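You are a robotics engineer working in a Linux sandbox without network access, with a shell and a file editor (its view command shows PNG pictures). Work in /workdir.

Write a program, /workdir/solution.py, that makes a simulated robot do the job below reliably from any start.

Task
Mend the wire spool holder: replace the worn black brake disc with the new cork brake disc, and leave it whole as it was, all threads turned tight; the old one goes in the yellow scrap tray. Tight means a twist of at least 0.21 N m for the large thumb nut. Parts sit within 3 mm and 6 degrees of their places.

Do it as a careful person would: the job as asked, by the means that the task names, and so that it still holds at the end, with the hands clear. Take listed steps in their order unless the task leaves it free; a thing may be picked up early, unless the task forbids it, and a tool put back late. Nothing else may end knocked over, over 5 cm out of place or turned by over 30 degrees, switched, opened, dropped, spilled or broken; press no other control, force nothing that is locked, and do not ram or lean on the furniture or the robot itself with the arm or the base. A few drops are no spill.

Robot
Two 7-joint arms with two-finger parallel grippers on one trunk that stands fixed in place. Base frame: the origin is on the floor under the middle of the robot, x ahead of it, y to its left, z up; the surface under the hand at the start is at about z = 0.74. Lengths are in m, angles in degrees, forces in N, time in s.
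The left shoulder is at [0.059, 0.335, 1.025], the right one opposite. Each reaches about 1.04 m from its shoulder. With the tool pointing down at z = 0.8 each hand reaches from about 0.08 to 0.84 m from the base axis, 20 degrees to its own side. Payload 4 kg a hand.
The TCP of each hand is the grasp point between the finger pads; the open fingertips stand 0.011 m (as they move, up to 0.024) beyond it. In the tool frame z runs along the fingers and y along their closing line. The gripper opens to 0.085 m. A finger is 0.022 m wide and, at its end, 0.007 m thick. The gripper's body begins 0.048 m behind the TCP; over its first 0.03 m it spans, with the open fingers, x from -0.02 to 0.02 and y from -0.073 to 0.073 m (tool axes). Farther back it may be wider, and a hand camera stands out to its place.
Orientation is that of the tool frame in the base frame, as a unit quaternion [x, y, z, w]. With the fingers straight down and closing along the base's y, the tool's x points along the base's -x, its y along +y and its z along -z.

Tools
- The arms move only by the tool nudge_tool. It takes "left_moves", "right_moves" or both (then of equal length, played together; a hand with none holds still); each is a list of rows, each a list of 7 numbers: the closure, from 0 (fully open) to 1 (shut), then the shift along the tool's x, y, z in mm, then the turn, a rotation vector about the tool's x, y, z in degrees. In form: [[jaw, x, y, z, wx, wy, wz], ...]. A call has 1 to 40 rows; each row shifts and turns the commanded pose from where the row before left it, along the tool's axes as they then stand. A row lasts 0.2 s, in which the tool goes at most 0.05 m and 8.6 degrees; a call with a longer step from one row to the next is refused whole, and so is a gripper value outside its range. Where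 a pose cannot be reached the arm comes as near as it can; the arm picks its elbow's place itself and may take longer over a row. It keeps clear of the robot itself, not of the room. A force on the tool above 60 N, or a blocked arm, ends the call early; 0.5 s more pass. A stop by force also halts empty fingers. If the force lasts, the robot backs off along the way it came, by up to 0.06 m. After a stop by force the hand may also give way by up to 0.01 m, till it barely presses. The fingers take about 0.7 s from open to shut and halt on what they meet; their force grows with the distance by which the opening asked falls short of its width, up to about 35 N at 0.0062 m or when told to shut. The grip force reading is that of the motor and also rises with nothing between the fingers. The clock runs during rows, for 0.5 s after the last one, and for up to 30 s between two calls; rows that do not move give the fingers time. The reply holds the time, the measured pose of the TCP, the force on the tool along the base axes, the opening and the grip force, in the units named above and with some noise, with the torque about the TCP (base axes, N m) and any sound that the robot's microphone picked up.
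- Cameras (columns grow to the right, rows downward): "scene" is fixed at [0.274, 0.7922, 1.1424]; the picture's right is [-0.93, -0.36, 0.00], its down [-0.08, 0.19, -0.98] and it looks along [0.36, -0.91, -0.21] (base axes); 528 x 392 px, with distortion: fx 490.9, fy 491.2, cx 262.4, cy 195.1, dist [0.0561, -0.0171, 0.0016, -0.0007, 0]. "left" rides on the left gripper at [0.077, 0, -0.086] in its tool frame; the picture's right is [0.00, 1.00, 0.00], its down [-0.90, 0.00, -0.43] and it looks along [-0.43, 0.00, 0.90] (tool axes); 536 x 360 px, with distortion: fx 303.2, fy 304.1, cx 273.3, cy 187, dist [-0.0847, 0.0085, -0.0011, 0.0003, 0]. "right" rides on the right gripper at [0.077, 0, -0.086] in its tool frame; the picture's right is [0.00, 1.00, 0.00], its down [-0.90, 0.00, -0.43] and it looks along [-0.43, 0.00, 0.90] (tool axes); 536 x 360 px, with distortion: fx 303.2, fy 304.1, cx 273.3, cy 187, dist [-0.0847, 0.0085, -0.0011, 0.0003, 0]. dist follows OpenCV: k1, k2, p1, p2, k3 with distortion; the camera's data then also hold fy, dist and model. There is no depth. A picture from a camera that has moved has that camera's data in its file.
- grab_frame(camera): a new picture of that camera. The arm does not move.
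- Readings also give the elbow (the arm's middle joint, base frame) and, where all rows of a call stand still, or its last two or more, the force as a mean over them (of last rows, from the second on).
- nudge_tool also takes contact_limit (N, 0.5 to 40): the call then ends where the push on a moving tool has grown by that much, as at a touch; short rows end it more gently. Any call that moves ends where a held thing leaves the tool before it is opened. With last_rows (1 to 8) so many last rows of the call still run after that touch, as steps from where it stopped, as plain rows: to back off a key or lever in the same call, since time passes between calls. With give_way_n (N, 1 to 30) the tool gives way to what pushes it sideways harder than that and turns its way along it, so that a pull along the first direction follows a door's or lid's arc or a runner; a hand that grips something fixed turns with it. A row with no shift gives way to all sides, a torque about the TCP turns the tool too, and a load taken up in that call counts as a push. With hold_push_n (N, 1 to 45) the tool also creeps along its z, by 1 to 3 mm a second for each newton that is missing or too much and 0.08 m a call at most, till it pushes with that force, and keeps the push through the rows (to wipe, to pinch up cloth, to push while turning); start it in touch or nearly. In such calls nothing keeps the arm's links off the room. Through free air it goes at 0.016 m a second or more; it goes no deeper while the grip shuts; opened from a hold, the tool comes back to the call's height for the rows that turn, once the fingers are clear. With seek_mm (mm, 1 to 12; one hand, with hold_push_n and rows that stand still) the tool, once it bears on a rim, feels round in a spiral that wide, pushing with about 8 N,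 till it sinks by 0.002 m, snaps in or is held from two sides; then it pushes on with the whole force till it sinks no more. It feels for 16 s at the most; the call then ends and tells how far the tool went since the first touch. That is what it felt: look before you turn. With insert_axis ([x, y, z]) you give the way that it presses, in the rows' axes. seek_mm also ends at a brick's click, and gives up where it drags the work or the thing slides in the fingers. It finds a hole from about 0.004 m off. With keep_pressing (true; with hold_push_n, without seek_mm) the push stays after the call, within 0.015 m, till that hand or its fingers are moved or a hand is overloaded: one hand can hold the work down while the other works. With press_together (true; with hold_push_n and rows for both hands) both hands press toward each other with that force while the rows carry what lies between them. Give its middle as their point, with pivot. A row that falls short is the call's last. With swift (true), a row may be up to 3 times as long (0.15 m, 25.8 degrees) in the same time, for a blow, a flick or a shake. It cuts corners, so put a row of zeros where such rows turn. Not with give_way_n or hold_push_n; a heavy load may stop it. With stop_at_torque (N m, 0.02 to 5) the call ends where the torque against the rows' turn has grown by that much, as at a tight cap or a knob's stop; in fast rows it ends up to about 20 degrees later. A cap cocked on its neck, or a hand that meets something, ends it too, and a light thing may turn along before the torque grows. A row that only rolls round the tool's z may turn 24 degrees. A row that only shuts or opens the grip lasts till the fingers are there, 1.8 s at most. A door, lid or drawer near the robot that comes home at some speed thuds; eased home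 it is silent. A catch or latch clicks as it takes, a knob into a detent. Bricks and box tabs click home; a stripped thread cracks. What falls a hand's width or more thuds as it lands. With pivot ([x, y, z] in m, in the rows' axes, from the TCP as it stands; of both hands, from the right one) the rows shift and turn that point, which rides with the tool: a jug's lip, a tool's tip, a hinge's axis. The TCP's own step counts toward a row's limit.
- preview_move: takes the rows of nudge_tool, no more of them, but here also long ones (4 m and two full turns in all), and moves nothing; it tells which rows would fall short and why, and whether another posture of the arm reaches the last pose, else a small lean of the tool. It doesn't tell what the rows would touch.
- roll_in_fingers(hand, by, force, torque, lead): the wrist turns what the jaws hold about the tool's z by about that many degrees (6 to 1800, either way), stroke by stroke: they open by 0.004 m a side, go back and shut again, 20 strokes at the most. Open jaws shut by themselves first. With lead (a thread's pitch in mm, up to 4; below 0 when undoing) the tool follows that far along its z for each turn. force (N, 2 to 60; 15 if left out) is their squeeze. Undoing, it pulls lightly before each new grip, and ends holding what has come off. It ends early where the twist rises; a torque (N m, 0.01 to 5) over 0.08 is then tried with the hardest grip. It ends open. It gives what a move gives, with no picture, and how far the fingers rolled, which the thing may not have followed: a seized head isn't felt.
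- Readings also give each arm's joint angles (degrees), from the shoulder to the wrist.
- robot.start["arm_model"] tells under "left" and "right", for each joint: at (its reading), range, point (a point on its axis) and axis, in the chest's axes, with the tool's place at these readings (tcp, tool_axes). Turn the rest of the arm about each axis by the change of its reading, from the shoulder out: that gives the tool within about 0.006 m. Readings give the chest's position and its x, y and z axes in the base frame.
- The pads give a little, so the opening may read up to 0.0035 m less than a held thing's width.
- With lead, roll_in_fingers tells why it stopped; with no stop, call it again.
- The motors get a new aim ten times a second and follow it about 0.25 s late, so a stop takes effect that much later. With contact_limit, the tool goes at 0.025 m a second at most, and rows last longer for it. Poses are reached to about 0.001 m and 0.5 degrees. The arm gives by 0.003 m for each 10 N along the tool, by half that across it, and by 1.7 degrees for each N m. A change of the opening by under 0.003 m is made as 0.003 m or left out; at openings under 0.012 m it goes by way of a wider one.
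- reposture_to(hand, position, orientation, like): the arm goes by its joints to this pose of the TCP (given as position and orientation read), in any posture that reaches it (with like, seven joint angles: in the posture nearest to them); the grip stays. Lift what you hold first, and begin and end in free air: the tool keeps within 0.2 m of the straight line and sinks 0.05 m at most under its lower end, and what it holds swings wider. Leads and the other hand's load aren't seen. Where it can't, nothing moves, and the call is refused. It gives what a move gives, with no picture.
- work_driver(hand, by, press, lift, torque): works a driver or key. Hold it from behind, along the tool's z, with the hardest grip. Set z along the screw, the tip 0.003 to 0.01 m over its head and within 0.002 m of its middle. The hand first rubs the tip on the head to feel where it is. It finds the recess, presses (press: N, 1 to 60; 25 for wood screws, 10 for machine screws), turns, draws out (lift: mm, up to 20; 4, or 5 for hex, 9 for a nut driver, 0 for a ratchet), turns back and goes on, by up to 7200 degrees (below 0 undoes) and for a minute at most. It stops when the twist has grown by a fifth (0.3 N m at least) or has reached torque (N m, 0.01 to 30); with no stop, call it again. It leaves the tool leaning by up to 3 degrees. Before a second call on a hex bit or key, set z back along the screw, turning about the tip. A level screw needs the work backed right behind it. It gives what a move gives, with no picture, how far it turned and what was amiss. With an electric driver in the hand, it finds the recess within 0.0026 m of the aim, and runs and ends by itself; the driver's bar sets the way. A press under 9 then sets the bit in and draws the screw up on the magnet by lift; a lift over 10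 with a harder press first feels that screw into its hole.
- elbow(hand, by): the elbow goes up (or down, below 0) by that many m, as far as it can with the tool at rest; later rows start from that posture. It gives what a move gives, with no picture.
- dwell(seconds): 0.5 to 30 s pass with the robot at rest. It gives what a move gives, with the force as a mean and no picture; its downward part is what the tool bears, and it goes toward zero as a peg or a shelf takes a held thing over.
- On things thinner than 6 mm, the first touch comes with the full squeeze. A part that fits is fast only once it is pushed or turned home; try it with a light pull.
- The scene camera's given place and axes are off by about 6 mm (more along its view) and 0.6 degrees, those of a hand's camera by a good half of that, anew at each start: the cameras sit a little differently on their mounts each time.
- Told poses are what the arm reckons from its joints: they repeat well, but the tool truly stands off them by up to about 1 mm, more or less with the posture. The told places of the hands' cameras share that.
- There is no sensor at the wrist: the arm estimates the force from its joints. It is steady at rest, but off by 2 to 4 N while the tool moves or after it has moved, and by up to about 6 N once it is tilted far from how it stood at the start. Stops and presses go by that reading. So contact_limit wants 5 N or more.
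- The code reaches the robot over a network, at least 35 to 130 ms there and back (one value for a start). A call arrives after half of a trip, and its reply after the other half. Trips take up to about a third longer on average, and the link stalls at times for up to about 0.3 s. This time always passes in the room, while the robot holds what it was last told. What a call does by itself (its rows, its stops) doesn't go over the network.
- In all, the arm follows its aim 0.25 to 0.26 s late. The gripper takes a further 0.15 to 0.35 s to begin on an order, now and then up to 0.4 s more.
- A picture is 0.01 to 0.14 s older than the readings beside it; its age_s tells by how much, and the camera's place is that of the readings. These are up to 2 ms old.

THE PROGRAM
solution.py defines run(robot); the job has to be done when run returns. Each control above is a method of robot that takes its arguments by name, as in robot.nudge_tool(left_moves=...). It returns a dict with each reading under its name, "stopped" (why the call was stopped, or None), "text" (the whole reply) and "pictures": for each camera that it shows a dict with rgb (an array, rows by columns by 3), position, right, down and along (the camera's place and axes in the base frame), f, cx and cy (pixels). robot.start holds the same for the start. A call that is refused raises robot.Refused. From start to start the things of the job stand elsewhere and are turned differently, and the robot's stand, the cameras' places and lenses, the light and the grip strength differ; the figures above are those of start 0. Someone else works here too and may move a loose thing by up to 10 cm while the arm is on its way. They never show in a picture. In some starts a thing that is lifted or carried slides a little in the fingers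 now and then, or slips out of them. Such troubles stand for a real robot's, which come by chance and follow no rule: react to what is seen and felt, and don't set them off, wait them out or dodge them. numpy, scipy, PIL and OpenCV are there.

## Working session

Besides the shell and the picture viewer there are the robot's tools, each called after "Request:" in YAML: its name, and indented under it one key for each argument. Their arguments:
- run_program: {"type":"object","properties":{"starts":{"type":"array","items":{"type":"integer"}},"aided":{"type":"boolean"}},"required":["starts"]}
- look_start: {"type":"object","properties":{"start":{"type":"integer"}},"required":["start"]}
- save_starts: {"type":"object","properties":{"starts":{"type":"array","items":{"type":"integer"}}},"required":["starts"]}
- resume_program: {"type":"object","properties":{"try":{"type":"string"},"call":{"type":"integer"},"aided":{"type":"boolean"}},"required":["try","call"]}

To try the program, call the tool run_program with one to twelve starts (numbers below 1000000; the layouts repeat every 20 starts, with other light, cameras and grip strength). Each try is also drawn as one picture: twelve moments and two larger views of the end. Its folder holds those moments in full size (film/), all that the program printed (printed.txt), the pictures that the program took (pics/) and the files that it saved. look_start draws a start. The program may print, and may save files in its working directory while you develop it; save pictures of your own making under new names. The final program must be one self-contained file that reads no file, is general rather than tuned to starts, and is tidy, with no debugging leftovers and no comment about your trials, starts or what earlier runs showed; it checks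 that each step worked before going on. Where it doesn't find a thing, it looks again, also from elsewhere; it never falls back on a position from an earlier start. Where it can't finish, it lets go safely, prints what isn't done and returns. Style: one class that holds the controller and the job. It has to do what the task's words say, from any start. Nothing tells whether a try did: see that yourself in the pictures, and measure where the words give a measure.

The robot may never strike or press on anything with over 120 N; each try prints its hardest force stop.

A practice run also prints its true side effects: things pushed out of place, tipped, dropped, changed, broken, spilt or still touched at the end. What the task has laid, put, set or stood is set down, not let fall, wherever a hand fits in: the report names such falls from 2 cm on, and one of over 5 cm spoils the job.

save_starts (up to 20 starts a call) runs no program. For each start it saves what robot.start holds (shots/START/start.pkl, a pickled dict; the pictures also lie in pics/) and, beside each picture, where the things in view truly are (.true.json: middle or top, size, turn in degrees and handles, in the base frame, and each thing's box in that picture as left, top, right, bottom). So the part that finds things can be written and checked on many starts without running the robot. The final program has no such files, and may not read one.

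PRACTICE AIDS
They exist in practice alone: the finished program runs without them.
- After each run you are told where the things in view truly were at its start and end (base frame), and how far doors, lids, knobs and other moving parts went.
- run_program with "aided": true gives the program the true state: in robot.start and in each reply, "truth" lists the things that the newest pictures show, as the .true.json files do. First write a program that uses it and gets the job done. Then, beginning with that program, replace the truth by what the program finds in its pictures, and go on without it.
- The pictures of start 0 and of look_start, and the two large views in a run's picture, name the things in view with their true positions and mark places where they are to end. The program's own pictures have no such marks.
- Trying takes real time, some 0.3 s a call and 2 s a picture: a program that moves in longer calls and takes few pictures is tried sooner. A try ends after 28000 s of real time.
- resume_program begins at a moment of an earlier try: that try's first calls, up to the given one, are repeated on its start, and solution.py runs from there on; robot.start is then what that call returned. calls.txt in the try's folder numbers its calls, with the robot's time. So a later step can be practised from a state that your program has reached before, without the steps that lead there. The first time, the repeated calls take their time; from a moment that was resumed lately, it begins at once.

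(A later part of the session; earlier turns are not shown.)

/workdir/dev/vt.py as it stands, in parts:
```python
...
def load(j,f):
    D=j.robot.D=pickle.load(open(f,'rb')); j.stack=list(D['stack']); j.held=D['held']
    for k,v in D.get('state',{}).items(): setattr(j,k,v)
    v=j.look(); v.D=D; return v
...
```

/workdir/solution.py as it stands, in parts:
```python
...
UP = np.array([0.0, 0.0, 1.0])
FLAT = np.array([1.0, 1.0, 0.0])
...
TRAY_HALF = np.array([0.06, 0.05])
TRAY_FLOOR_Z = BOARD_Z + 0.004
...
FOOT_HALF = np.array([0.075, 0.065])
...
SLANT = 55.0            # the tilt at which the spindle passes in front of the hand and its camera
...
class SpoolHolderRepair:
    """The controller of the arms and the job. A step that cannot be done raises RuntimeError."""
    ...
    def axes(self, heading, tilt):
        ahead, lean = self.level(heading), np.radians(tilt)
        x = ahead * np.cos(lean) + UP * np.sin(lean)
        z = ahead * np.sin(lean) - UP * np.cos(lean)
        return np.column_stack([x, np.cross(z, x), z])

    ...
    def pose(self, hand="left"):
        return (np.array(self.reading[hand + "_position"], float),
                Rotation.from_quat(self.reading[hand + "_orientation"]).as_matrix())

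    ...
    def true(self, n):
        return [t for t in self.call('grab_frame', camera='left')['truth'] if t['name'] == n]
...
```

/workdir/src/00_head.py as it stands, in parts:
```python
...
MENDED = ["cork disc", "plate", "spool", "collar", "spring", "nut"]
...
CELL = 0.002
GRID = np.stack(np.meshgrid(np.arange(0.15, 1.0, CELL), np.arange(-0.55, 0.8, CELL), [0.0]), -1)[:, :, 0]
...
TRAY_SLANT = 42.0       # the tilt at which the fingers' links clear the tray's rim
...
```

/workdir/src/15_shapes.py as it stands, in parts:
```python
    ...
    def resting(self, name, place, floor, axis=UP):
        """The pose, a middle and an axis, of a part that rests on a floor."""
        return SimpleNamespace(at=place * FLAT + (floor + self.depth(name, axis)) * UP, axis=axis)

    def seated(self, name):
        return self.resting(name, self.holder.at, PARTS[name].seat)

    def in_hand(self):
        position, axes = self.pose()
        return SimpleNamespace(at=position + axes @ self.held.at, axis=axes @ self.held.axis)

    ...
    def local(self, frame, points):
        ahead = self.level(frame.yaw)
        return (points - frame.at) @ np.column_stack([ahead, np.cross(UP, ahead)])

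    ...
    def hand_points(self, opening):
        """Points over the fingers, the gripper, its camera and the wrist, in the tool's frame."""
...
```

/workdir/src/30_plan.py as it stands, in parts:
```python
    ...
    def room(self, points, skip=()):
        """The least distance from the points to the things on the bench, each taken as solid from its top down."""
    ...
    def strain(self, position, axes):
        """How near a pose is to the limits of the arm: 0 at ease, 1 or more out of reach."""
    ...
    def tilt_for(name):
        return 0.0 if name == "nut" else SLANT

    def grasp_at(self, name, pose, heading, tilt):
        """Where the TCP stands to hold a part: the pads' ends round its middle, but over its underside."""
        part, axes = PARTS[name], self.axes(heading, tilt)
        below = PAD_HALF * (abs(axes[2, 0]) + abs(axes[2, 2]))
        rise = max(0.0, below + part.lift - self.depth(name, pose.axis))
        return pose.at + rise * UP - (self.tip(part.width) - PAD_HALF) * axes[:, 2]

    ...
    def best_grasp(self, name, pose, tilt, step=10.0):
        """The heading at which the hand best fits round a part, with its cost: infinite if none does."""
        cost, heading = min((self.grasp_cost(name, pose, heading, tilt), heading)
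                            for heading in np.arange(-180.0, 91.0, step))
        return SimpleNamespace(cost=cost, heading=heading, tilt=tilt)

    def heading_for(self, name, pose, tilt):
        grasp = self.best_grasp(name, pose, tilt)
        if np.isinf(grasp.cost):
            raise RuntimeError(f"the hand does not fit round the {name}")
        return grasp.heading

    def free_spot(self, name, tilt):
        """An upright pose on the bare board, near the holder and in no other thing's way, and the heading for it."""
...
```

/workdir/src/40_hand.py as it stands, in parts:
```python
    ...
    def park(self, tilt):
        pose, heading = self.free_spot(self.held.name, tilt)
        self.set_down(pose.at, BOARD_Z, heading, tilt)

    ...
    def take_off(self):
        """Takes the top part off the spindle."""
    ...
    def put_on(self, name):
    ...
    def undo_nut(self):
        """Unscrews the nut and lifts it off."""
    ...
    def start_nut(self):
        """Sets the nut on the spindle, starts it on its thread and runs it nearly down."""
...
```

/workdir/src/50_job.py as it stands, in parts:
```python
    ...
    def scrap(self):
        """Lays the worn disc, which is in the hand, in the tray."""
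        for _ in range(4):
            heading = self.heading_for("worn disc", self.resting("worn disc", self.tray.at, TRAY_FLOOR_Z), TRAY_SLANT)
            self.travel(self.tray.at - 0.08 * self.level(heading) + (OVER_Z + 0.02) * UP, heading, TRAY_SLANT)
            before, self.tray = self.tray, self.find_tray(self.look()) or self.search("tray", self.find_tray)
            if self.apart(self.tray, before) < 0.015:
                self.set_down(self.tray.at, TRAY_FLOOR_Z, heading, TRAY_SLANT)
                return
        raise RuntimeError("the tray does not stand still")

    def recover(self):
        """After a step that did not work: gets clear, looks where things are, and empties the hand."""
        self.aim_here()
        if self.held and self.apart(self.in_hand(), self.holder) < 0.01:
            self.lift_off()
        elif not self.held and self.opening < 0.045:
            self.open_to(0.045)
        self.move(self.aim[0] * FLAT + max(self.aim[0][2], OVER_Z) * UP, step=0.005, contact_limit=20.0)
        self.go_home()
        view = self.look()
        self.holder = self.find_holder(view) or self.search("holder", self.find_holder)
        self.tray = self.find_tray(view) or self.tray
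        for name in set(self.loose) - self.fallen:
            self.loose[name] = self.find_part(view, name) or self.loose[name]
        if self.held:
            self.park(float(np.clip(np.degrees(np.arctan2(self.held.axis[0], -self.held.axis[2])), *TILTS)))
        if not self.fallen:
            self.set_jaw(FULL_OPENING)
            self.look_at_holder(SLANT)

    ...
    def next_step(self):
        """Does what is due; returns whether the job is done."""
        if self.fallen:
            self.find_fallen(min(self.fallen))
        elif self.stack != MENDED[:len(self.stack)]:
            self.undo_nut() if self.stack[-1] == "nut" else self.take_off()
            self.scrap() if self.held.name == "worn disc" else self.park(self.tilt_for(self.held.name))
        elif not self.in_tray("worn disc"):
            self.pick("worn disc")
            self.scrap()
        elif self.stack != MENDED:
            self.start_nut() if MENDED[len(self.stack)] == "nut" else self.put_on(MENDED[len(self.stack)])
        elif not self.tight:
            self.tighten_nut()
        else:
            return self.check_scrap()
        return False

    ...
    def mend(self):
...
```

```bash
cd /workdir; cat dev/job1.py | head -120; cat dev/plan_test.py; ls runs; ls runs/010_start1 | head -20; cat shots/0/pics/*left*.true.json | head -60
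```

```text
    def holds(self):
        return abs(self.opening - PARTS[self.held.name].width + 0.002) < 0.005

    def close_on(self, name, pose):
        self.open_to(0.0)
        position, axes = self.pose()
        self.held = SimpleNamespace(name=name, at=axes.T @ (pose.at - position), axis=axes.T @ pose.axis)
        self.loose.pop(name, None)
        if not self.holds():
            raise RuntimeError('missed ' + name)

    def tool_for(self, pose, heading, tilt):
        return pose.at - self.axes(heading, tilt) @ self.held.at

    def let_go(self, pose):
        name, self.held = self.held.name, None
        self.open_to(PARTS[name].width + PLAY)
        return name

    def inhand(self, tag):
        self.snap(tag + '_' + self.held.name)
        t = self.true(self.held.name); p, R = self.pose()
        d = t.at - p - R @ self.held.at
        self.log('INHAND', tag, self.held.name, np.round(d*1000, 1), t.tilt, self.opening)
        if not self.holds():
            for i in range(3):
                self.call('dwell', seconds=1); self.snap('lost', 'scene'); self.snap('lost', 'left'); self.snap('lost', 'right'); self.log('LOST', self.truth[NAMES[self.held.name]])
            raise RuntimeError('lost ' + self.held.name)
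        if np.linalg.norm(d) > 0.0025:
            print('slid', tag, self.held.name, np.round(d*1000, 1), t.tilt)
            self.held.at = R.T @ (t.at - p)

    def set_down(self, pose, heading, tilt):
        ok = self.travel(self.tool_for(pose, heading, tilt) + 0.015*UP, heading, tilt)
        self.inhand('pre')
        self.feel(-0.025*UP)
        name = self.let_go(pose)
        self.loose[name] = pose
        self.move(self.aim[0] + 0.05*UP)
        self.snap('put_' + name); self.log('PUT', name, pose.at, self.truth[NAMES[name]])

    def pick(self, name, tilt):
        for i in range(6):
            pose = self.loose[name]
            heading = self.best_heading(name, pose, tilt)
            self.jaw = 1 - (PARTS[name].width + PLAY)/FULL_OPENING
            self.travel(self.grasp_at(name, pose, heading, tilt) + (0.04 + (self.height(name) if name == 'spool' else 0))*UP, heading, tilt)
            self.snap('hover_' + name); a = self.true(name)
            self.call('dwell', seconds=0.5)
            self.snap('hover2_' + name); t = self.true(name)
            self.loose[name] = t
            if np.linalg.norm(t.at - pose.at) < 0.005: break
            print('moved', name, self.reading['clock'], pose.at, a.at, t.at)
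        self.move(self.grasp_at(name, t, heading, tilt)); self.settle()
        self.snap('open_' + name)
        self.close_on(name, t)
        self.inhand('closed')

    def mend(self):
        self.survey()
        c = self.holder.at
        self.jaw = 1 - 0.044/FULL_OPENING
        self.travel(c + 0.95*UP, STROKE[0], 0.)
        self.snap('nut'); 
        self.move(self.grasp_at('nut', self.seated('nut'), STROKE[0], 0.)); self.settle()
        rise = PITCH*(STROKE[1]-STROKE[0])/360
        for i in range(14):
            self.open_to(0.)
            self.roll(STROKE[1], rise)
            if i >= 5:
                z = self.aim[0].copy()
                if not self.feel(0.004*UP): break
                self.move(z)
            self.open_to(0.044)
            self.roll(STROKE[0])
        print('strokes', i+1)
        self.stack.pop()
        self.move(self.aim[0] + 0.015*UP, step=0.01)
        self.snap('off'); t = self.true('nut'); p, R = self.pose()
        self.held = SimpleNamespace(name='nut', at=R.T @ (t.at - p), axis=R.T @ UP)
        self.roll(HOME_HEADING)
        self.inhand('up')
        self.set_down(*self.free_spot('nut', 0.), 0.)
        for name in self.stack[::-1]:
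            pose = self.seated(name)
            heading = self.best_heading(name, pose, SLANT, ('stack',))
            self.jaw = 1 - (PARTS[name].width + PLAY)/FULL_OPENING
            g = self.grasp_at(name, pose, heading, SLANT)
            self.travel(g*FLAT + 0.95*UP, heading, SLANT)
            self.snap('above_' + name)
            self.move(g, step=0.03); self.settle()
            self.close_on(name, pose); self.stack.pop()
            self.inhand('closed')
            self.move(self.aim[0] + (TIP_Z + 0.013 - PARTS[name].seat)*UP, step=0.02)
            self.inhand('up')
            if name == 'worn disc':
                pose = self.standing(name, self.tray.at, TRAY_FLOOR_Z)
                heading = self.best_heading(name, pose, SLANT)
                print('tray heading', heading)
                self.set_down(pose, heading, SLANT)
            else:
                self.set_down(*self.free_spot(name, SLANT), SLANT)
        for name in ('cork disc', 'plate', 'spool', 'collar', 'spring', 'nut'):
            tilt = 0. if name == 'nut' else SLANT
            self.pick(name, tilt)
            heading = self.best_heading(name, self.seated(name), tilt, ('stack',)) if tilt else HOME_HEADING
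            over = self.standing(name, c, TIP_Z + 0.012)
            self.travel(self.tool_for(over, heading, tilt) - 0.06*self.level(heading), heading, tilt)
            self.inhand('stage')
            if name == 'nut':
                heading = STROKE[1]
                self.move(self.tool_for(over, HOME_HEADING, tilt)); self.roll(heading)
            self.move(self.tool_for(over, heading, tilt))
            self.inhand('over')
            self.move(self.tool_for(over, heading, tilt) - 0.007*UP); self.settle(self.held.at)
            self.feel(-(TIP_Z + 0.005 - PARTS[name].seat + 0.006)*UP, 7.)
            p, R = self.pose()
            print(name, 'seat err', round(((p + R @ self.held.at)[2] - self.seated(name).at[2])*1000, 1))
            self.inhand('seat')
            if name == 'nut': break
import sys, pickle, json, time, numpy as np
sys.path.insert(0,'/workdir')
from solution import *
for s in range(20):
    T={}
    for ss in (s, s+20):
      for c in ['scene','left','right']:
        try:
            for t in json.load(open(f'shots/{ss}/pics/000_{c}.true.json'))['things']: T[t['name']]=t
        except FileNotFoundError: pass
    j=SpoolHolderRepair(SimpleNamespace(start=pickle.load(open(f'shots/{s}/start.pkl','rb'))))
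    f = lambda n: SimpleNamespace(at=np.array(T[n].get('centre', T[n].get('top')))*FLAT, yaw=T[n]['yaw'])
    j.holder=f('spool holder foot'); j.tray=f('scrap tray'); j.board = f('spool holder board') if 'spool holder board' in T else SimpleNamespace(at=j.tray.at + [0, 0.19, 0], yaw=j.tray.yaw)
    j.loose['cork disc']=SimpleNamespace(at=np.array(T['cork brake disc']['centre']),axis=UP)
    t0=time.time(); o=[]
    for n in ('nut','spring','collar','spool','plate'):
        j.stack.pop()
        p,h=j.free_spot(n,0 if n=='nut' else SLANT); j.loose[n]=p; o.append(f'{n} {np.round((p.at-j.holder.at)[:2]*100)} {h:.0f}')
    j.stack.pop()
    print(s,*o,'hold',j.best_heading('worn disc',j.seated('worn disc'),SLANT,('stack',)),'tray',j.best_heading('worn disc',j.standing('worn disc',j.tray.at,TRAY_FLOOR_Z),SLANT),'cork',j.best_heading('cork disc',j.loose['cork disc'],SLANT),'str %.2f'%j.strain(j.holder.at+.95*UP,j.axes(0,0)),'%.1fs'%(time.time()-t0))
003_start0
004_start0
005_start0
006_start0
007_start7
008_start10
008_start14
008_start16
008_start17
008_start19
008_start2
008_start4
008_start6
008_start7
008_start8
009_start8
010_start1
010_start14
010_start16
010_start8
011_start1
012_start1
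calls.txt
film
film.png
log.txt
p001_o0.pkl
p002_o1.pkl
p003_o2.pkl
p004_o3.pkl
p005_c1.pkl
p006_c2.pkl
p007_c3.pkl
p008_c4.pkl
p009_nut.pkl
p010_off.pkl
p011_up_nut.pkl
p012_pre_nut.pkl
p013_put_nut.pkl
p014_above_spring.pkl
p015_closed_spring.pkl
p016_up_spring.pkl
{"time_s": 0.0, "things": [{"name": "spool holder foot", "centre": [0.534, 0.094, 0.831], "size": [0.15, 0.13, 0.158], "yaw": -75.0, "tilt": 0, "foot_top_z": [0.752, 0.91], "box": [155, 125, 266, 240]}, {"name": "cork brake disc", "centre": [0.707, 0.181, 0.756], "size": [0.05, 0.05, 0.008], "yaw": -54.0, "tilt": 0, "foot_top_z": [0.752, 0.76], "box": [253, 244, 279, 268]}, {"name": "brass carrier plate", "centre": [0.534, 0.094, 0.8], "size": [0.054, 0.054, 0.009], "yaw": -75.0, "tilt": 0, "foot_top_z": [0.796, 0.805], "box": [192, 167, 226, 189]}, {"name": "small blue spool", "centre": [0.534, 0.094, 0.831], "size": [0.054, 0.054, 0.052], "yaw": -75.0, "tilt": 0, "foot_top_z": [0.805, 0.857], "box": [180, 168, 225, 219]}, {"name": "red clamp collar", "centre": [0.534, 0.094, 0.864], "size": [0.038, 0.038, 0.014], "yaw": -75.0, "tilt": 0, "foot_top_z": [0.857, 0.871], "box": [184, 189, 213, 216]}, {"name": "brake spring", "centre": [0.534, 0.094, 0.882], "size": [0.02, 0.02, 0.022], "yaw": -75.0, "tilt": 0, "foot_top_z": [0.871, 0.893], "box": [189, 201, 205, 211]}, {"name": "large thumb nut", "centre": [0.534, 0.094, 0.9], "size": [0.032, 0.032, 0.014], "yaw": -75.0, "tilt": 0, "foot_top_z": [0.893, 0.907], "box": [178, 205, 205, 232]}, {"name": "worn black brake disc", "centre": [0.534, 0.094, 0.792], "size": [0.05, 0.05, 0.008], "yaw": -75.0, "tilt": 0, "foot_top_z": [0.788, 0.796]}, {"name": "scrap tray", "top": [0.587, -0.069, 0.756], "size": [0.114, 0.094], "yaw": -89.0}, {"name": "spool holder board",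 "centre": [0.583, 0.121, 0.746], "size": [0.84, 0.32, 0.012], "yaw": -89.0, "tilt": 0, "foot_top_z": [0.74, 0.752], "box": [-12, 103, 490, 267]}]}
```

```bash
cd /workdir; cat > dev/devtail.py <<'EOF'


import pickle, copy, time, traceback, sys
np.set_printoptions(suppress=True, precision=4, linewidth=250)
NAMES = {'nut': 'large thumb nut', 'spring': 'brake spring', 'collar': 'red clamp collar', 'spool': 'small blue spool', 'plate': 'brass carrier plate', 'worn disc': 'worn black brake disc', 'cork disc': 'cork brake disc'}
STATE = ('mount', 'white', 'holder', 'board', 'tray', 'stack', 'loose', 'fallen', 'held', 'tight', 'heading', 'tilt', 'jaw', 'aim')


def short(x):
    if isinstance(x, SimpleNamespace):
        if hasattr(x, 'lens'): return 'view'
        return '<' + ' '.join(f'{k}={short(v)}' for k, v in vars(x).items() if k not in ('bare', 'mount')) + '>'
    if isinstance(x, np.ndarray): return str(x) if x.size < 10 else 'arr'
    if isinstance(x, (float, np.floating)): return f'{x:.4g}'
    if isinstance(x, (tuple, list)): return '(' + ','.join(map(short, x)) + ')'
    return str(x) if not callable(x) else 'fn'


class Dev(SpoolHolderRepair):
    def __init__(self, robot):
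        super().__init__(robot)
        self.f = open('log.txt', 'w'); self.level_ = 0; self.n = 0; self.truth = {}; self.ncall = 0; self.where = []

    def log(self, *a):
        print(f"{self.reading['clock']:7.1f} #{self.ncall:<4d}", ' ' * self.level_, *a, file=self.f, flush=True)

    def call(self, control, **kw):
        before = self.reading
        try:
            return super().call(control, **kw)
        finally:
            self.ncall += 1
            r = self.reading
            for t in r.get('truth') or []: self.truth[t['name']] = t
            if control not in ('grab_frame', 'dwell'):
                self.log('.', control, len(kw.get('left_moves', [])), *[f'{k}={v}' for k, v in kw.items() if k in ('contact_limit', 'seek_mm', 'torque')], r['left_position'], 'F', r['left_force'], 'w', r['left_gripper_width'], 'J', [round(a) for a in r['left_joint angles']], (r['stopped'] or '')[:140])

    def state(self):
        s = {k: copy.deepcopy(getattr(self, k)) for k in STATE if hasattr(self, k)}
        if s.get('board') is not None: s['board'].bare = s['board'].bare.astype(np.float16)
        return s

    def look(self):
        v = super().look()
        self.n += 1
        tag = self.where[-1] if self.where else ''
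        rep = {k: x for k, x in self.reading.items() if k not in ('pictures', 'arm_model')}
        s = self.state()
        pickle.dump(dict(pic=v.lens, rep=rep, stack=list(self.stack), held=s['held'], state=s, truth=copy.deepcopy(self.truth), ncall=self.ncall), open(f'p{self.n:03d}_{tag}.pkl', 'wb'))
        self.log('LOOK', self.n, 'h %.0f t %.0f' % (self.heading, self.tilt))
        return v

    def err(self, name, pose):
        t = self.truth.get(NAMES.get(name, name))
        if not t or pose is None: return ''
        return 'ERR ' + str(np.round((pose.at - np.array(t.get('centre', t.get('top')))) * 1000, 1)) + ' tilt ' + str(t.get('tilt'))


def wrap(name):
    inner = getattr(SpoolHolderRepair, name)

    def outer(self, *a, **k):
        vision = name in VISION
        if not vision:
            self.log('>', name, *map(short, a)); self.where.append(name)
        self.level_ += 1; t0 = time.process_time()
        try:
            r = inner(self, *a, **k)
        except RuntimeError as e:
            self.level_ -= 1; self.log('!', name, e); raise
        finally:
            if not vision: self.where.pop()
        self.level_ -= 1
        extra = ''
        if name in ('find_part', 'find_on_spindle'): extra = self.err(a[1], r)
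        if name == 'check_hold': extra = self.err(self.held.name, self.in_hand())
        if name == 'look_at_holder': extra = self.err('spool holder foot', self.holder)
        if name == 'find_tray': extra = self.err('scrap tray', r)
        if name == 'survey': extra = short([self.mount, self.holder, self.tray, self.board]) + self.err('spool holder foot', self.holder)
        if vision or r is not None or extra:
            self.log('<', name, *([short(x) for x in a[1:2] if isinstance(x, str)]), short(r), extra, 'cpu %.1f' % (time.process_time() - t0))
        return r
    setattr(Dev, name, outer)


VISION = ['find_part', 'find_on_spindle', 'check_hold', 'find_holder', 'find_tray', 'fit_holder', 'fit_part_', 'spindle_tip', 'free_spot', 'heading_for', 'fit_any_way_up']
for _n in VISION + 'survey scrap recover find_fallen look_round check_scrap give_up take pick rearrange park set_down look_at_holder lift_off take_off lower_onto_spindle put_on reach_round_nut thread_holds undo_nut start_nut tighten_nut go_home travel search'.split():
    if hasattr(SpoolHolderRepair, _n): wrap(_n)


def run(robot):
    job = Dev(robot)
    try:
        job.mend()
    except Exception:
        job.log(traceback.format_exc()); raise
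    print('clock', job.reading['clock'], 'looks', job.n, 'calls', job.ncall)
EOF
cat > dev/build.sh <<'EOF'
#!/bin/bash
cd /workdir
if [ "$1" = final ]; then cat src/*.py > solution.py; else cat src/*.py dev/devtail.py $2 > solution.py; fi
python -c "import ast,sys; ast.parse(open('solution.py').read())" && wc -l solution.py
EOF
chmod +x dev/build.sh; dev/build.sh dev
cat > dev/plan_test.py <<'EOF'
import sys, json
sys.path.insert(0,'/workdir/dev')
from vt import *
for s in map(int, sys.argv[1:]):
    T={}
    for ss in (s, s+20):
      for c in ['scene','left','right']:
        try:
            for t in json.load(open(f'/workdir/shots/{ss}/pics/000_{c}.true.json'))['things']: T[t['name']]=t
        except FileNotFoundError: pass
    j=SpoolHolderRepair(SimpleNamespace(start=pickle.load(open(f'/workdir/shots/{s}/start.pkl','rb'))))
    f = lambda n: SimpleNamespace(at=np.array(T[n].get('centre', T[n].get('top')))*FLAT, yaw=T[n]['yaw'])
    j.holder=f('spool holder foot'); j.tray=f('scrap tray'); j.board = f('spool holder board') if 'spool holder board' in T else SimpleNamespace(at=j.tray.at + [0, 0.19, 0], yaw=j.tray.yaw)
    j.board.half=np.array([.42,.16])
    j.loose['cork disc']=SimpleNamespace(at=np.array(T['cork brake disc']['centre']),axis=UP)
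    cells=(np.abs(j.local(j.board,GRID))<j.board.half).all(-1)&~(np.abs(j.local(j.holder,GRID))<FOOT_HALF).all(-1)&~(np.abs(j.local(j.tray,GRID))<TRAY_HALF).all(-1)
    j.board.bare=CELL*cv2.distanceTransform(cells.astype(np.uint8),cv2.DIST_L2,5)
    t0=time.time(); o=[]
    g=lambda x:'%.0f/%.1f'%(x.heading,x.cost)
    for n in ('nut','spring','collar','spool','plate'):
        hs=j.best_grasp(n,j.seated(n),j.tilt_for(n))
        j.stack.pop()
        p,h=j.free_spot(n,0 if n=='nut' else SLANT); j.loose[n]=p; o.append(f'{n}({g(hs)}) {np.round((p.at-j.holder.at)[:2]*100)} {h:.0f}')
    hs=j.best_grasp('worn disc',j.seated('worn disc'),SLANT)
    j.stack.pop()
    tr=j.best_grasp('worn disc',j.resting('worn disc',j.tray.at,TRAY_FLOOR_Z),TRAY_SLANT)
    back=[]
    for n in MENDED:
        back.append(g(j.best_grasp(n,j.loose[n],j.tilt_for(n)))); del j.loose[n]
    print(s,*o,'hold',g(hs),'tray',g(tr),'\n    back',*back,'str %.2f'%max(j.strain(j.holder.at+.95*UP,j.axes(h,0)) for h in range(-170,110,20)),'%.1fs'%(time.time()-t0),flush=True)
EOF
python dev/plan_test.py $(seq 0 9) > /tmp/a.txt & python dev/plan_test.py $(seq 10 19) > /tmp/b.txt; wait; cat /tmp/a.txt /tmp/b.txt
```

```text
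1423 solution.py
0 nut(-90/0.0) [ 0. 15.] -90 spring(-90/0.0) [-7. 12.] -90 collar(-90/0.0) [14. -2.] -90 spool(-90/0.0) [ 0. 24.] -90 plate(-90/0.0) [12. 17.] -90 hold -90/0.0 tray 0/0.8 
    back -80/0.1 -80/0.1 -90/0.0 -80/0.1 -90/0.0 -90/0.0 str 0.01 1.2s
1 nut(-90/0.0) [ 8. 13.] -90 spring(-90/0.0) [13. -4.] -90 collar(-90/0.0) [-9. 13.] -90 spool(-90/0.0) [ 6. 22.] -90 plate(-90/0.0) [ -9. -33.] -90 hold -90/0.0 tray 0/0.8 
    back -90/0.0 -90/0.0 -90/0.0 -90/0.0 -90/0.0 -90/0.0 str 0.00 1.0s
2 nut(-90/0.0) [ 3. 14.] -90 spring(-90/0.0) [13. -5.] -90 collar(-90/0.0) [13. 12.] -90 spool(-90/0.0) [ 6. 24.] -90 plate(-90/0.0) [-4. 29.] -90 hold -90/0.0 tray 0/0.8 
    back -90/0.0 -90/0.0 -90/0.0 -80/0.1 -90/0.1 -90/0.0 str 0.14 1.1s
3 nut(-90/0.1) [-11.  -9.] -90 spring(-90/0.0) [11.  8.] -90 collar(-90/0.0) [-1. 15.] -90 spool(-90/0.0) [ 8. 17.] -90 plate(-90/0.0) [-1. 25.] -90 hold -90/0.0 tray 0/0.8 
    back -90/0.0 -90/0.0 -90/0.0 -90/0.0 -90/0.0 -90/0.0 str 0.16 0.9s
4 nut(-90/0.4) [-12.  -5.] -90 spring(-90/0.0) [-8. 11.] -90 collar(-90/0.0) [ 9. 11.] -90 spool(-90/0.0) [-12.  19.] -90 plate(-90/0.0) [-5. 28.] -90 hold -90/0.0 tray 0/0.8 
    back -90/0.0 -90/0.0 -90/0.0 -80/0.1 -90/0.0 -90/0.0 str 0.53 0.9s
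5 nut(-90/0.0) [-12.  -5.] -90 spring(-90/0.0) [12.  7.] -90 collar(-90/0.0) [-7. 14.] -90 spool(-90/0.0) [-10.  24.] -90 plate(-90/0.0) [ 9. 14.] -90 hold -90/0.0 tray -10/0.8 
    back -90/0.0 -90/0.0 -90/0.0 -90/0.0 -90/0.0 -90/0.0 str 0.00 1.0s
6 nut(-90/0.1) [ -9. -11.] -90 spring(-90/0.0) [ 6. 13.] -90 collar(-90/0.0) [13. -6.] -90 spool(-90/0.0) [13. 18.] -60 plate(-90/0.0) [ 1. 25.] -90 hold -90/0.0 tray 0/0.8 
    back -90/0.0 -90/0.0 -70/0.2 -80/0.1 -90/0.0 -90/0.0 str 0.27 1.3s
7 nut(-90/0.4) [-12.  -4.] -90 spring(-80/0.1) [-10.  12.] -90 collar(-80/0.1) [-17. -12.] -90 spool(-80/0.1) [-0. 17.] -60 plate(-80/0.1) [-17.  17.] -90 hold -80/0.1 tray 0/0.8 
    back -90/0.0 -90/0.0 -70/0.2 -90/0.0 -90/0.0 -90/0.0 str 0.59 1.2s
8 nut(-90/0.8) [-4. 15.] -90 spring(-90/0.0) [ 4. 17.] -90 collar(-90/0.0) [13. 10.] -60 spool(-90/0.0) [-4. 25.] -90 plate(-90/0.0) [13. 20.] -60 hold -90/0.0 tray 0/0.9 
    back -90/2.5 -60/0.3 -90/0.0 -60/0.3 -80/0.1 -90/0.0 str 0.83 1.3s
9 nut(-90/0.0) [13. -1.] -90 spring(-90/0.0) [ 1. 14.] -90 collar(-90/0.0) [13. 11.] -90 spool(-90/0.0) [ 8. 21.] -90 plate(-90/0.0) [-9. 16.] -90 hold -90/0.0 tray 0/0.8 
    back -90/0.0 -100/0.1 -90/0.0 -90/0.0 -90/0.0 -90/0.0 str 0.00 1.0s
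10 nut(-90/0.1) [-12.  -8.] -90 spring(-90/0.0) [-9.  9.] -90 collar(-90/0.0) [-12. -17.] -90 spool(-90/0.0) [10. 14.] -60 plate(-90/0.0) [ 5. 23.] -60 hold -90/0.0 tray 0/0.8 
    back -90/0.0 -70/0.2 -70/0.2 -90/0.0 -90/0.0 -90/0.0 str 0.25 1.3s
11 nut(-90/0.7) [-4. 14.] -90 spring(-90/0.0) [ -9. -13.] -90 collar(-90/0.0) [ 0. 21.] -90 spool(-90/0.0) [-7. 28.] -90 plate(-90/0.0) [10. 26.] -60 hold -90/0.0 tray 0/1.0 
    back -70/0.2 -70/0.2 -90/0.0 -90/0.0 -90/0.0 -90/0.0 str 0.76 1.3s
12 nut(-90/0.0) [ 8. 12.] -90 spring(-90/0.0) [13. -5.] -90 collar(-90/0.0) [-4. 17.] -90 spool(-90/0.0) [-7. 26.] -90 plate(-90/0.0) [ -7. -31.] -90 hold -90/0.0 tray 0/0.8 
    back -90/0.0 -90/0.0 -90/0.0 -90/0.0 -90/0.0 -90/0.0 str 0.00 1.0s
13 nut(-90/0.6) [-12.  -5.] -90 spring(-90/0.0) [-7. 12.] -90 collar(-90/0.0) [-0. 17.] -90 spool(-90/0.0) [-12.  19.] -90 plate(-90/0.0) [ 9. 14.] -60 hold -90/0.0 tray 0/0.8 
    back -80/0.1 -60/0.3 -90/0.0 -80/0.1 -90/0.0 -90/0.0 str 0.71 1.1s
14 nut(-90/0.0) [ 0. 15.] -90 spring(-90/0.0) [-2. 23.] -90 collar(-90/0.0) [ -5. -16.] -60 spool(-90/0.0) [ -5. -25.] -90 plate(-90/0.0) [  5. -21.] -60 hold -90/0.0 tray 40/1.3 
    back -70/0.2 -60/0.3 -90/0.0 -60/0.3 -90/0.0 -90/0.0 str 0.14 2.2s
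15 nut(-90/0.6) [-3. 15.] -90 spring(-90/0.0) [ -8. -19.] -90 collar(-90/0.0) [ 6. 15.] -60 spool(-90/0.0) [-6. 24.] -90 plate(-90/0.0) [ 6. 24.] -60 hold -90/0.0 tray 0/0.9 
    back -40/0.5 -70/0.2 -90/0.0 -80/0.2 -90/0.0 -90/0.0 str 0.68 1.5s
16 nut(-90/0.0) [ 0. 16.] -90 spring(-90/0.0) [-7. 14.] -90 collar(-90/0.0) [-14.   9.] -120 spool(-90/0.0) [-14.  19.] -90 plate(-90/0.0) [ 0. 26.] -90 hold -90/0.0 tray 0/0.8 
    back -100/0.4 -90/0.0 -90/0.0 -100/0.1 -90/0.0 -90/0.0 str 0.00 1.1s
17 nut(-90/0.0) [-12.  -7.] -90 spring(-90/0.0) [-7. 12.] -90 collar(-90/0.0) [ 9. 14.] -90 spool(-90/0.0) [ 7. 24.] -90 plate(-90/0.0) [-12.  26.] -90 hold -90/0.0 tray 0/0.8 
    back -90/0.0 -90/0.0 -90/0.0 -90/0.0 -90/0.0 -90/0.0 str 0.00 0.9s
18 nut(-90/0.0) [ 2. 15.] -90 spring(-90/0.0) [12.  5.] -90 collar(-90/0.0) [14. -2.] -90 spool(-90/0.0) [12. 15.] -90 plate(-90/0.0) [ 7. 25.] -90 hold -90/0.0 tray -10/0.8 
    back -90/0.0 -90/0.0 -90/0.1 -80/0.1 -90/0.0 -90/0.0 str 0.03 1.0s
19 nut(-90/0.0) [11. -8.] -90 spring(-90/0.0) [14. -0.] -90 collar(-90/0.0) [11. 12.] -90 spool(-90/0.0) [11. 21.] -90 plate(-90/0.0) [-5. 26.] -90 hold -90/0.0 tray 0/0.8 
    back -90/0.0 -90/0.0 -90/0.0 -90/0.0 -90/0.0 -90/0.0 str 0.00 1.0s
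```

```bash
cd /workdir; cat > /tmp/t.py <<'EOF'
import sys, json
sys.path.insert(0,'/workdir/dev')
from vt import *
for s in (1,14):
    T={}
    for ss in (s, s+20):
      for c in ['scene','left','right']:
        try:
            for t in json.load(open(f'/workdir/shots/{ss}/pics/000_{c}.true.json'))['things']: T[t['name']]=t
        except FileNotFoundError: pass
    j=SpoolHolderRepair(SimpleNamespace(start=pickle.load(open(f'/workdir/shots/{s}/start.pkl','rb'))))
    f = lambda n: SimpleNamespace(at=np.array(T[n].get('centre', T[n].get('top')))*FLAT, yaw=T[n]['yaw'])
    j.holder=f('spool holder foot'); j.tray=f('scrap tray'); j.board = f('spool holder board') if 'spool holder board' in T else SimpleNamespace(at=j.tray.at + [0, 0.19, 0], yaw=j.tray.yaw)
    j.board.half=np.array([.42,.16]); j.stack=[]
    print(j.holder,j.tray)
    pose=j.resting('worn disc',j.tray.at,TRAY_FLOOR_Z)
    for tilt in (20,30,35,42,48,55):
        o=[]
        for h in range(-180,91,15):
            p,a=j.grasp_at('worn disc',pose,h,tilt),j.axes(h,tilt)
            o.append('%d:%.0f'%(h,1000*j.room(p+j.hand_points(.062)@a.T,('worn disc',))))
        print(tilt,*o)
EOF
python /tmp/t.py
```

```text
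namespace(at=array([0.5 , 0.09, 0.  ]), yaw=-115.0) namespace(at=array([ 0.51, -0.11,  0.  ]), yaw=-92.0)
20 -180:16 -165:14 -150:13 -135:9 -120:6 -105:6 -90:8 -75:6 -60:7 -45:11 -30:14 -15:14 0:16 15:14 30:13 45:9 60:6 75:6 90:8
30 -180:14 -165:12 -150:9 -135:8 -120:6 -105:4 -90:4 -75:6 -60:6 -45:8 -30:10 -15:12 0:14 15:12 30:9 45:8 60:6 75:6 90:8
35 -180:13 -165:10 -150:7 -135:6 -120:5 -105:0 -90:0 -75:5 -60:5 -45:6 -30:8 -15:11 0:13 15:10 30:7 45:6 60:5 75:6 90:7
42 -180:-10 -165:-0 -150:5 -135:4 -120:4 -105:0 -90:0 -75:4 -60:4 -45:4 -30:6 -15:7 0:10 15:7 30:5 45:4 60:4 75:4 90:4
48 -180:-44 -165:-33 -150:-6 -135:1 -120:1 -105:0 -90:0 -75:1 -60:1 -45:1 -30:3 -15:4 0:8 15:3 30:3 45:1 60:1 75:1 90:2
55 -180:-80 -165:-68 -150:-39 -135:0 -120:0 -105:0 -90:0 -75:0 -60:0 -45:0 -30:0 -15:1 0:4 15:0 30:0 45:0 60:0 75:0 90:0
namespace(at=array([0.58, 0.16, 0.  ]), yaw=-94.0) namespace(at=array([0.77, 0.12, 0.  ]), yaw=-50.0)
20 -180:11 -165:13 -150:15 -135:16 -120:14 -105:12 -90:9 -75:6 -60:6 -45:7 -30:6 -15:7 0:11 15:14 30:15 45:16 60:14 75:12 90:9
30 -180:-55 -165:-48 -150:-30 -135:0 -120:11 -105:9 -90:7 -75:6 -60:6 -45:7 -30:6 -15:7 0:8 15:11 30:13 45:14 60:11 75:9 90:7
35 -180:-87 -165:-79 -150:-58 -135:-24 -120:10 -105:7 -90:6 -75:5 -60:6 -45:6 -30:5 -15:6 0:6 15:9 30:11 45:12 60:10 75:7 90:6
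42 -180:-129 -165:-120 -150:-96 -135:-57 -120:-6 -105:4 -90:4 -75:4 -60:4 -45:4 -30:4 -15:4 0:1 15:1 30:8 45:9 60:7 75:4 90:4
48 -180:-163 -165:-153 -150:-127 -135:-84 -120:-28 -105:2 -90:1 -75:1 -60:1 -45:1 -30:1 -15:1 0:0 15:0 30:5 45:7 60:3 75:2 90:1
55 -180:-199 -165:-189 -150:-160 -135:-114 -120:-53 -105:0 -90:0 -75:1 -60:0 -45:0 -30:0 -15:0 0:0 15:0 30:3 45:3 60:0 75:0 90:0
```

```bash
cd /workdir; python - <<'EOF'
p='src/50_job.py'; s=open(p).read()
s=s.replace('''            heading = self.heading_for("worn disc", self.resting("worn disc", self.tray.at, TRAY_FLOOR_Z), TRAY_SLANT)
''','''            # The disc leans and comes to rest on its front edge, which keeps the fingers higher.
            pose = self.resting("worn disc", self.tray.at, TRAY_FLOOR_Z + 0.005)
            heading = self.heading_for("worn disc", pose, TRAY_SLANT)
''')
s=s.replace('''            self.undo_nut() if self.stack[-1] == "nut" else self.take_off()
            self.scrap() if self.held.name == "worn disc" else self.park(self.tilt_for(self.held.name))
''','''            self.strip_top()
''')
s=s.replace('''        elif self.stack != MENDED:
            self.start_nut() if MENDED[len(self.stack)] == "nut" else self.put_on(MENDED[len(self.stack)])
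''','''        elif self.stack == MENDED[:-1]:
            self.start_nut()
        elif self.stack != MENDED:
            self.put_on(MENDED[len(self.stack)])
''')
s=s.replace('''    def recover(self):''','''    def strip_top(self):
        """Takes the top part off the spindle and lays it where it belongs for now."""
        name = self.stack[-1]
        if name == "nut":
            self.undo_nut()
        else:
            self.take_off()
        if name == "worn disc":
            self.scrap()
        else:
            self.park(self.tilt_for(name))

    def recover(self):''')
open(p,'w').write(s)
EOF
sed -i "s/j.tray.at,TRAY_FLOOR_Z)/j.tray.at,TRAY_FLOOR_Z+.005)/" dev/plan_test.py
(python dev/plan_test.py $(seq 0 9) > /tmp/a.txt & python dev/plan_test.py $(seq 10 19) > /tmp/b.txt; wait); cat /tmp/a.txt /tmp/b.txt | grep -o "tray.*" | tr '\n' ' '; dev/build.sh dev
```

```text
tray -20/0.6  tray -20/0.6  tray -20/0.6  tray -90/0.4  tray -90/0.3  tray -90/0.5  tray -20/0.6  tray -90/0.4  tray -20/0.6  tray -20/0.6  tray -20/0.6  tray -20/0.6  tray -20/0.6  tray -20/0.6  tray -50/0.7  tray -20/0.6  tray -90/0.3  tray -90/0.4  tray -30/0.6  tray -20/0.6  1438 solution.py
```

Request:
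run_program:
  starts: [21,28,34,36]
  aided: true

```text
start 21: the program ran to its end; ended at 394 s after 247 calls; force stops 0; side effects: none; picture: runs/013_start21/film.png
truly, at the start (base frame, m): spool holder foot middle [0.502, 0.091, 0.831], turned -115.0 degrees; cork brake disc middle [0.455, 0.331, 0.756], turned -7.0 degrees; brass carrier plate middle [0.502, 0.091, 0.8], turned -115.0 degrees; small blue spool middle [0.502, 0.091, 0.831], turned -115.0 degrees; red clamp collar middle [0.502, 0.091, 0.864], turned -115.0 degrees; brake spring middle [0.502, 0.091, 0.882], turned -115.0 degrees; large thumb nut middle [0.502, 0.091, 0.9], turned -115.0 degrees; worn black brake disc middle [0.502, 0.091, 0.792], turned -115.0 degrees; scrap tray top [0.506, -0.109, 0.756], turned -92.0 degrees; yellow scrap tray middle [0.506, -0.109, 0.764], turned -92.0 degrees
truly, at the end (base frame, m): spool holder foot middle [0.502, 0.091, 0.831], turned -115.0 degrees; cork brake disc middle [0.455, 0.331, 0.756], turned -7.0 degrees; brass carrier plate middle [0.439, 0.241, 0.756], turned -116.0 degrees; small blue spool middle [0.559, 0.312, 0.778], turned -115.0 degrees; red clamp collar middle [0.582, 0.217, 0.759], turned -115.0 degrees; brake spring middle [0.63, 0.049, 0.763], turned -115.0 degrees; large thumb nut middle [0.389, 0.17, 0.759], turned 123.0 degrees; worn black brake disc middle [0.484, 0.178, 0.776], turned -64.0 degrees; scrap tray top [0.506, -0.109, 0.756], turned -92.0 degrees; spool holder board middle [0.513, 0.08, 0.746], turned -92.0 degrees; yellow scrap tray middle [0.506, -0.109, 0.764], turned -92.0 degrees; spool holder leaflet middle [0.834, 0.067, 0.873], turned -83.0 degrees
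Setback: the arm did not get where it was sent.
Setback: reposture_to was refused: it found no way there; nothing moved.
Setback: reposture_to was refused: it found no way there; nothing moved.
Setback: reposture_to was refused: it found no way there; nothing moved.
Setback: reposture_to was refused: it found no way there; nothing moved.
Setback: reposture_to was refused: it found no way there; nothing moved.
Setback: reposture_to was refused: it found no way there; nothing moved.
Setback: reposture_to was refused: it found no way there; nothing moved.
Setback: reposture_to was refused: it found no way there; nothing moved.
Setback: reposture_to was refused: it found no way there; nothing moved.
Setback: reposture_to was refused: it found no way there; nothing moved.
Setback: reposture_to was refused: it found no way there; nothing moved.
Setback: reposture_to was refused: it found no way there; nothing moved.
Not done: the plate is not back on the spindle; the spool is not back on the spindle; the collar is not back on the spindle; the spring is not back on the spindle; the nut is not back on the spindle; the cork disc is not fitted; the worn disc is not in the tray; the nut has not been tightened.
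clock 394.0 looks 30 calls 247

start 28: the program ran to its end; ended at 758 s after 422 calls; force stops 0; side effects: none; picture: runs/013_start28/film.png
truly, at the start (base frame, m): spool holder foot middle [0.642, 0.02, 0.831], turned -92.0 degrees; cork brake disc middle [0.759, -0.005, 0.756], turned 34.0 degrees; brass carrier plate middle [0.642, 0.02, 0.8], turned -92.0 degrees; small blue spool middle [0.642, 0.02, 0.831], turned -92.0 degrees; red clamp collar middle [0.642, 0.02, 0.864], turned -92.0 degrees; brake spring middle [0.642, 0.02, 0.882], turned -92.0 degrees; large thumb nut middle [0.642, 0.02, 0.9], turned -92.0 degrees; worn black brake disc middle [0.642, 0.02, 0.792], turned -92.0 degrees; scrap tray top [0.685, -0.134, 0.756], turned -89.0 degrees; yellow scrap tray middle [0.685, -0.134, 0.764], turned -89.0 degrees
truly, at the end (base frame, m): spool holder foot middle [0.642, 0.02, 0.831], turned -92.0 degrees; cork brake disc middle [0.642, 0.019, 0.792], turned 35.0 degrees; brass carrier plate middle [0.642, 0.019, 0.8], turned -92.0 degrees; small blue spool middle [0.642, 0.019, 0.831], turned -92.0 degrees; red clamp collar middle [0.642, 0.019, 0.864], turned -72.0 degrees; brake spring middle [0.642, 0.019, 0.882], turned -92.0 degrees; large thumb nut middle [0.642, 0.02, 0.9], turned -34.0 degrees; worn black brake disc middle [0.682, -0.135, 0.76], turned -23.0 degrees; scrap tray top [0.687, -0.134, 0.756], turned -89.0 degrees; spool holder board middle [0.682, 0.056, 0.746], turned -89.0 degrees
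The cork disc is fitted, the nut is tight and the worn disc lies in the tray.
clock 758.0 looks 64 calls 422

start 34: the program ran to its end; ended at 796 s after 447 calls; force stops 0; side effects: none; picture: runs/013_start34/film.png
truly, at the start (base frame, m): spool holder foot middle [0.582, 0.161, 0.831], turned -94.0 degrees; cork brake disc middle [0.699, 0.257, 0.756], turned -143.0 degrees; brass carrier plate middle [0.582, 0.161, 0.8], turned -94.0 degrees; small blue spool middle [0.582, 0.161, 0.831], turned -94.0 degrees; red clamp collar middle [0.582, 0.161, 0.864], turned -94.0 degrees; brake spring middle [0.582, 0.161, 0.882], turned -94.0 degrees; large thumb nut middle [0.582, 0.161, 0.9], turned -94.0 degrees; worn black brake disc middle [0.582, 0.161, 0.792], turned -94.0 degrees; scrap tray top [0.765, 0.115, 0.756], turned -50.0 degrees; spool holder board middle [0.646, 0.132, 0.746], turned -91.0 degrees
truly, at the end (base frame, m): spool holder foot middle [0.582, 0.162, 0.831], turned -94.0 degrees; cork brake disc middle [0.583, 0.162, 0.792], turned -153.0 degrees; brass carrier plate middle [0.582, 0.161, 0.8], turned -82.0 degrees; small blue spool middle [0.583, 0.162, 0.831], turned -93.0 degrees; red clamp collar middle [0.583, 0.162, 0.864], turned -94.0 degrees; brake spring middle [0.582, 0.161, 0.882], turned -94.0 degrees; large thumb nut middle [0.582, 0.162, 0.9], turned -35.0 degrees; worn black brake disc middle [0.76, 0.109, 0.76], turned -54.0 degrees; scrap tray top [0.763, 0.114, 0.756], turned -50.0 degrees; spool holder board middle [0.647, 0.133, 0.746], turned -91.0 degrees; yellow scrap tray middle [0.763, 0.114, 0.764], turned -50.0 degrees
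Setback: the spool slipped out of the fingers.
The cork disc is fitted, the nut is tight and the worn disc lies in the tray.
clock 795.4 looks 69 calls 447

start 36: the program ran to its end; ended at 718 s after 421 calls; force stops 0; side effects: none; picture: runs/013_start36/film.png
truly, at the start (base frame, m): spool holder foot middle [0.51, 0.129, 0.831], turned -91.0 degrees; cork brake disc middle [0.374, 0.104, 0.756], turned -38.0 degrees; brass carrier plate middle [0.51, 0.129, 0.8], turned -91.0 degrees; small blue spool middle [0.51, 0.129, 0.831], turned -91.0 degrees; red clamp collar middle [0.51, 0.129, 0.864], turned -91.0 degrees; brake spring middle [0.51, 0.129, 0.882], turned -91.0 degrees; large thumb nut middle [0.51, 0.129, 0.9], turned -91.0 degrees; worn black brake disc middle [0.51, 0.129, 0.792], turned -91.0 degrees; scrap tray top [0.439, -0.1, 0.756], turned -90.0 degrees; yellow scrap tray middle [0.439, -0.1, 0.764], turned -90.0 degrees
truly, at the end (base frame, m): spool holder foot middle [0.51, 0.129, 0.831], turned -91.0 degrees; cork brake disc middle [0.509, 0.129, 0.792], turned -29.0 degrees; brass carrier plate middle [0.51, 0.129, 0.8], turned -91.0 degrees; small blue spool middle [0.51, 0.129, 0.831], turned -91.0 degrees; red clamp collar middle [0.51, 0.129, 0.864], turned -100.0 degrees; brake spring middle [0.51, 0.128, 0.882], turned -91.0 degrees; large thumb nut middle [0.51, 0.129, 0.9], turned -34.0 degrees; worn black brake disc middle [0.439, -0.096, 0.76], turned -91.0 degrees; scrap tray top [0.439, -0.1, 0.756], turned -90.0 degrees; spool holder board middle [0.437, 0.09, 0.746], turned -90.0 degrees; spool holder leaflet middle [0.74, 0.258, 0.873], turned -92.0 degrees; yellow scrap tray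 middle [0.439, -0.1, 0.764], turned -90.0 degrees
The cork disc is fitted, the nut is tight and the worn disc lies in the tray.
clock 718.2 looks 64 calls 421
```

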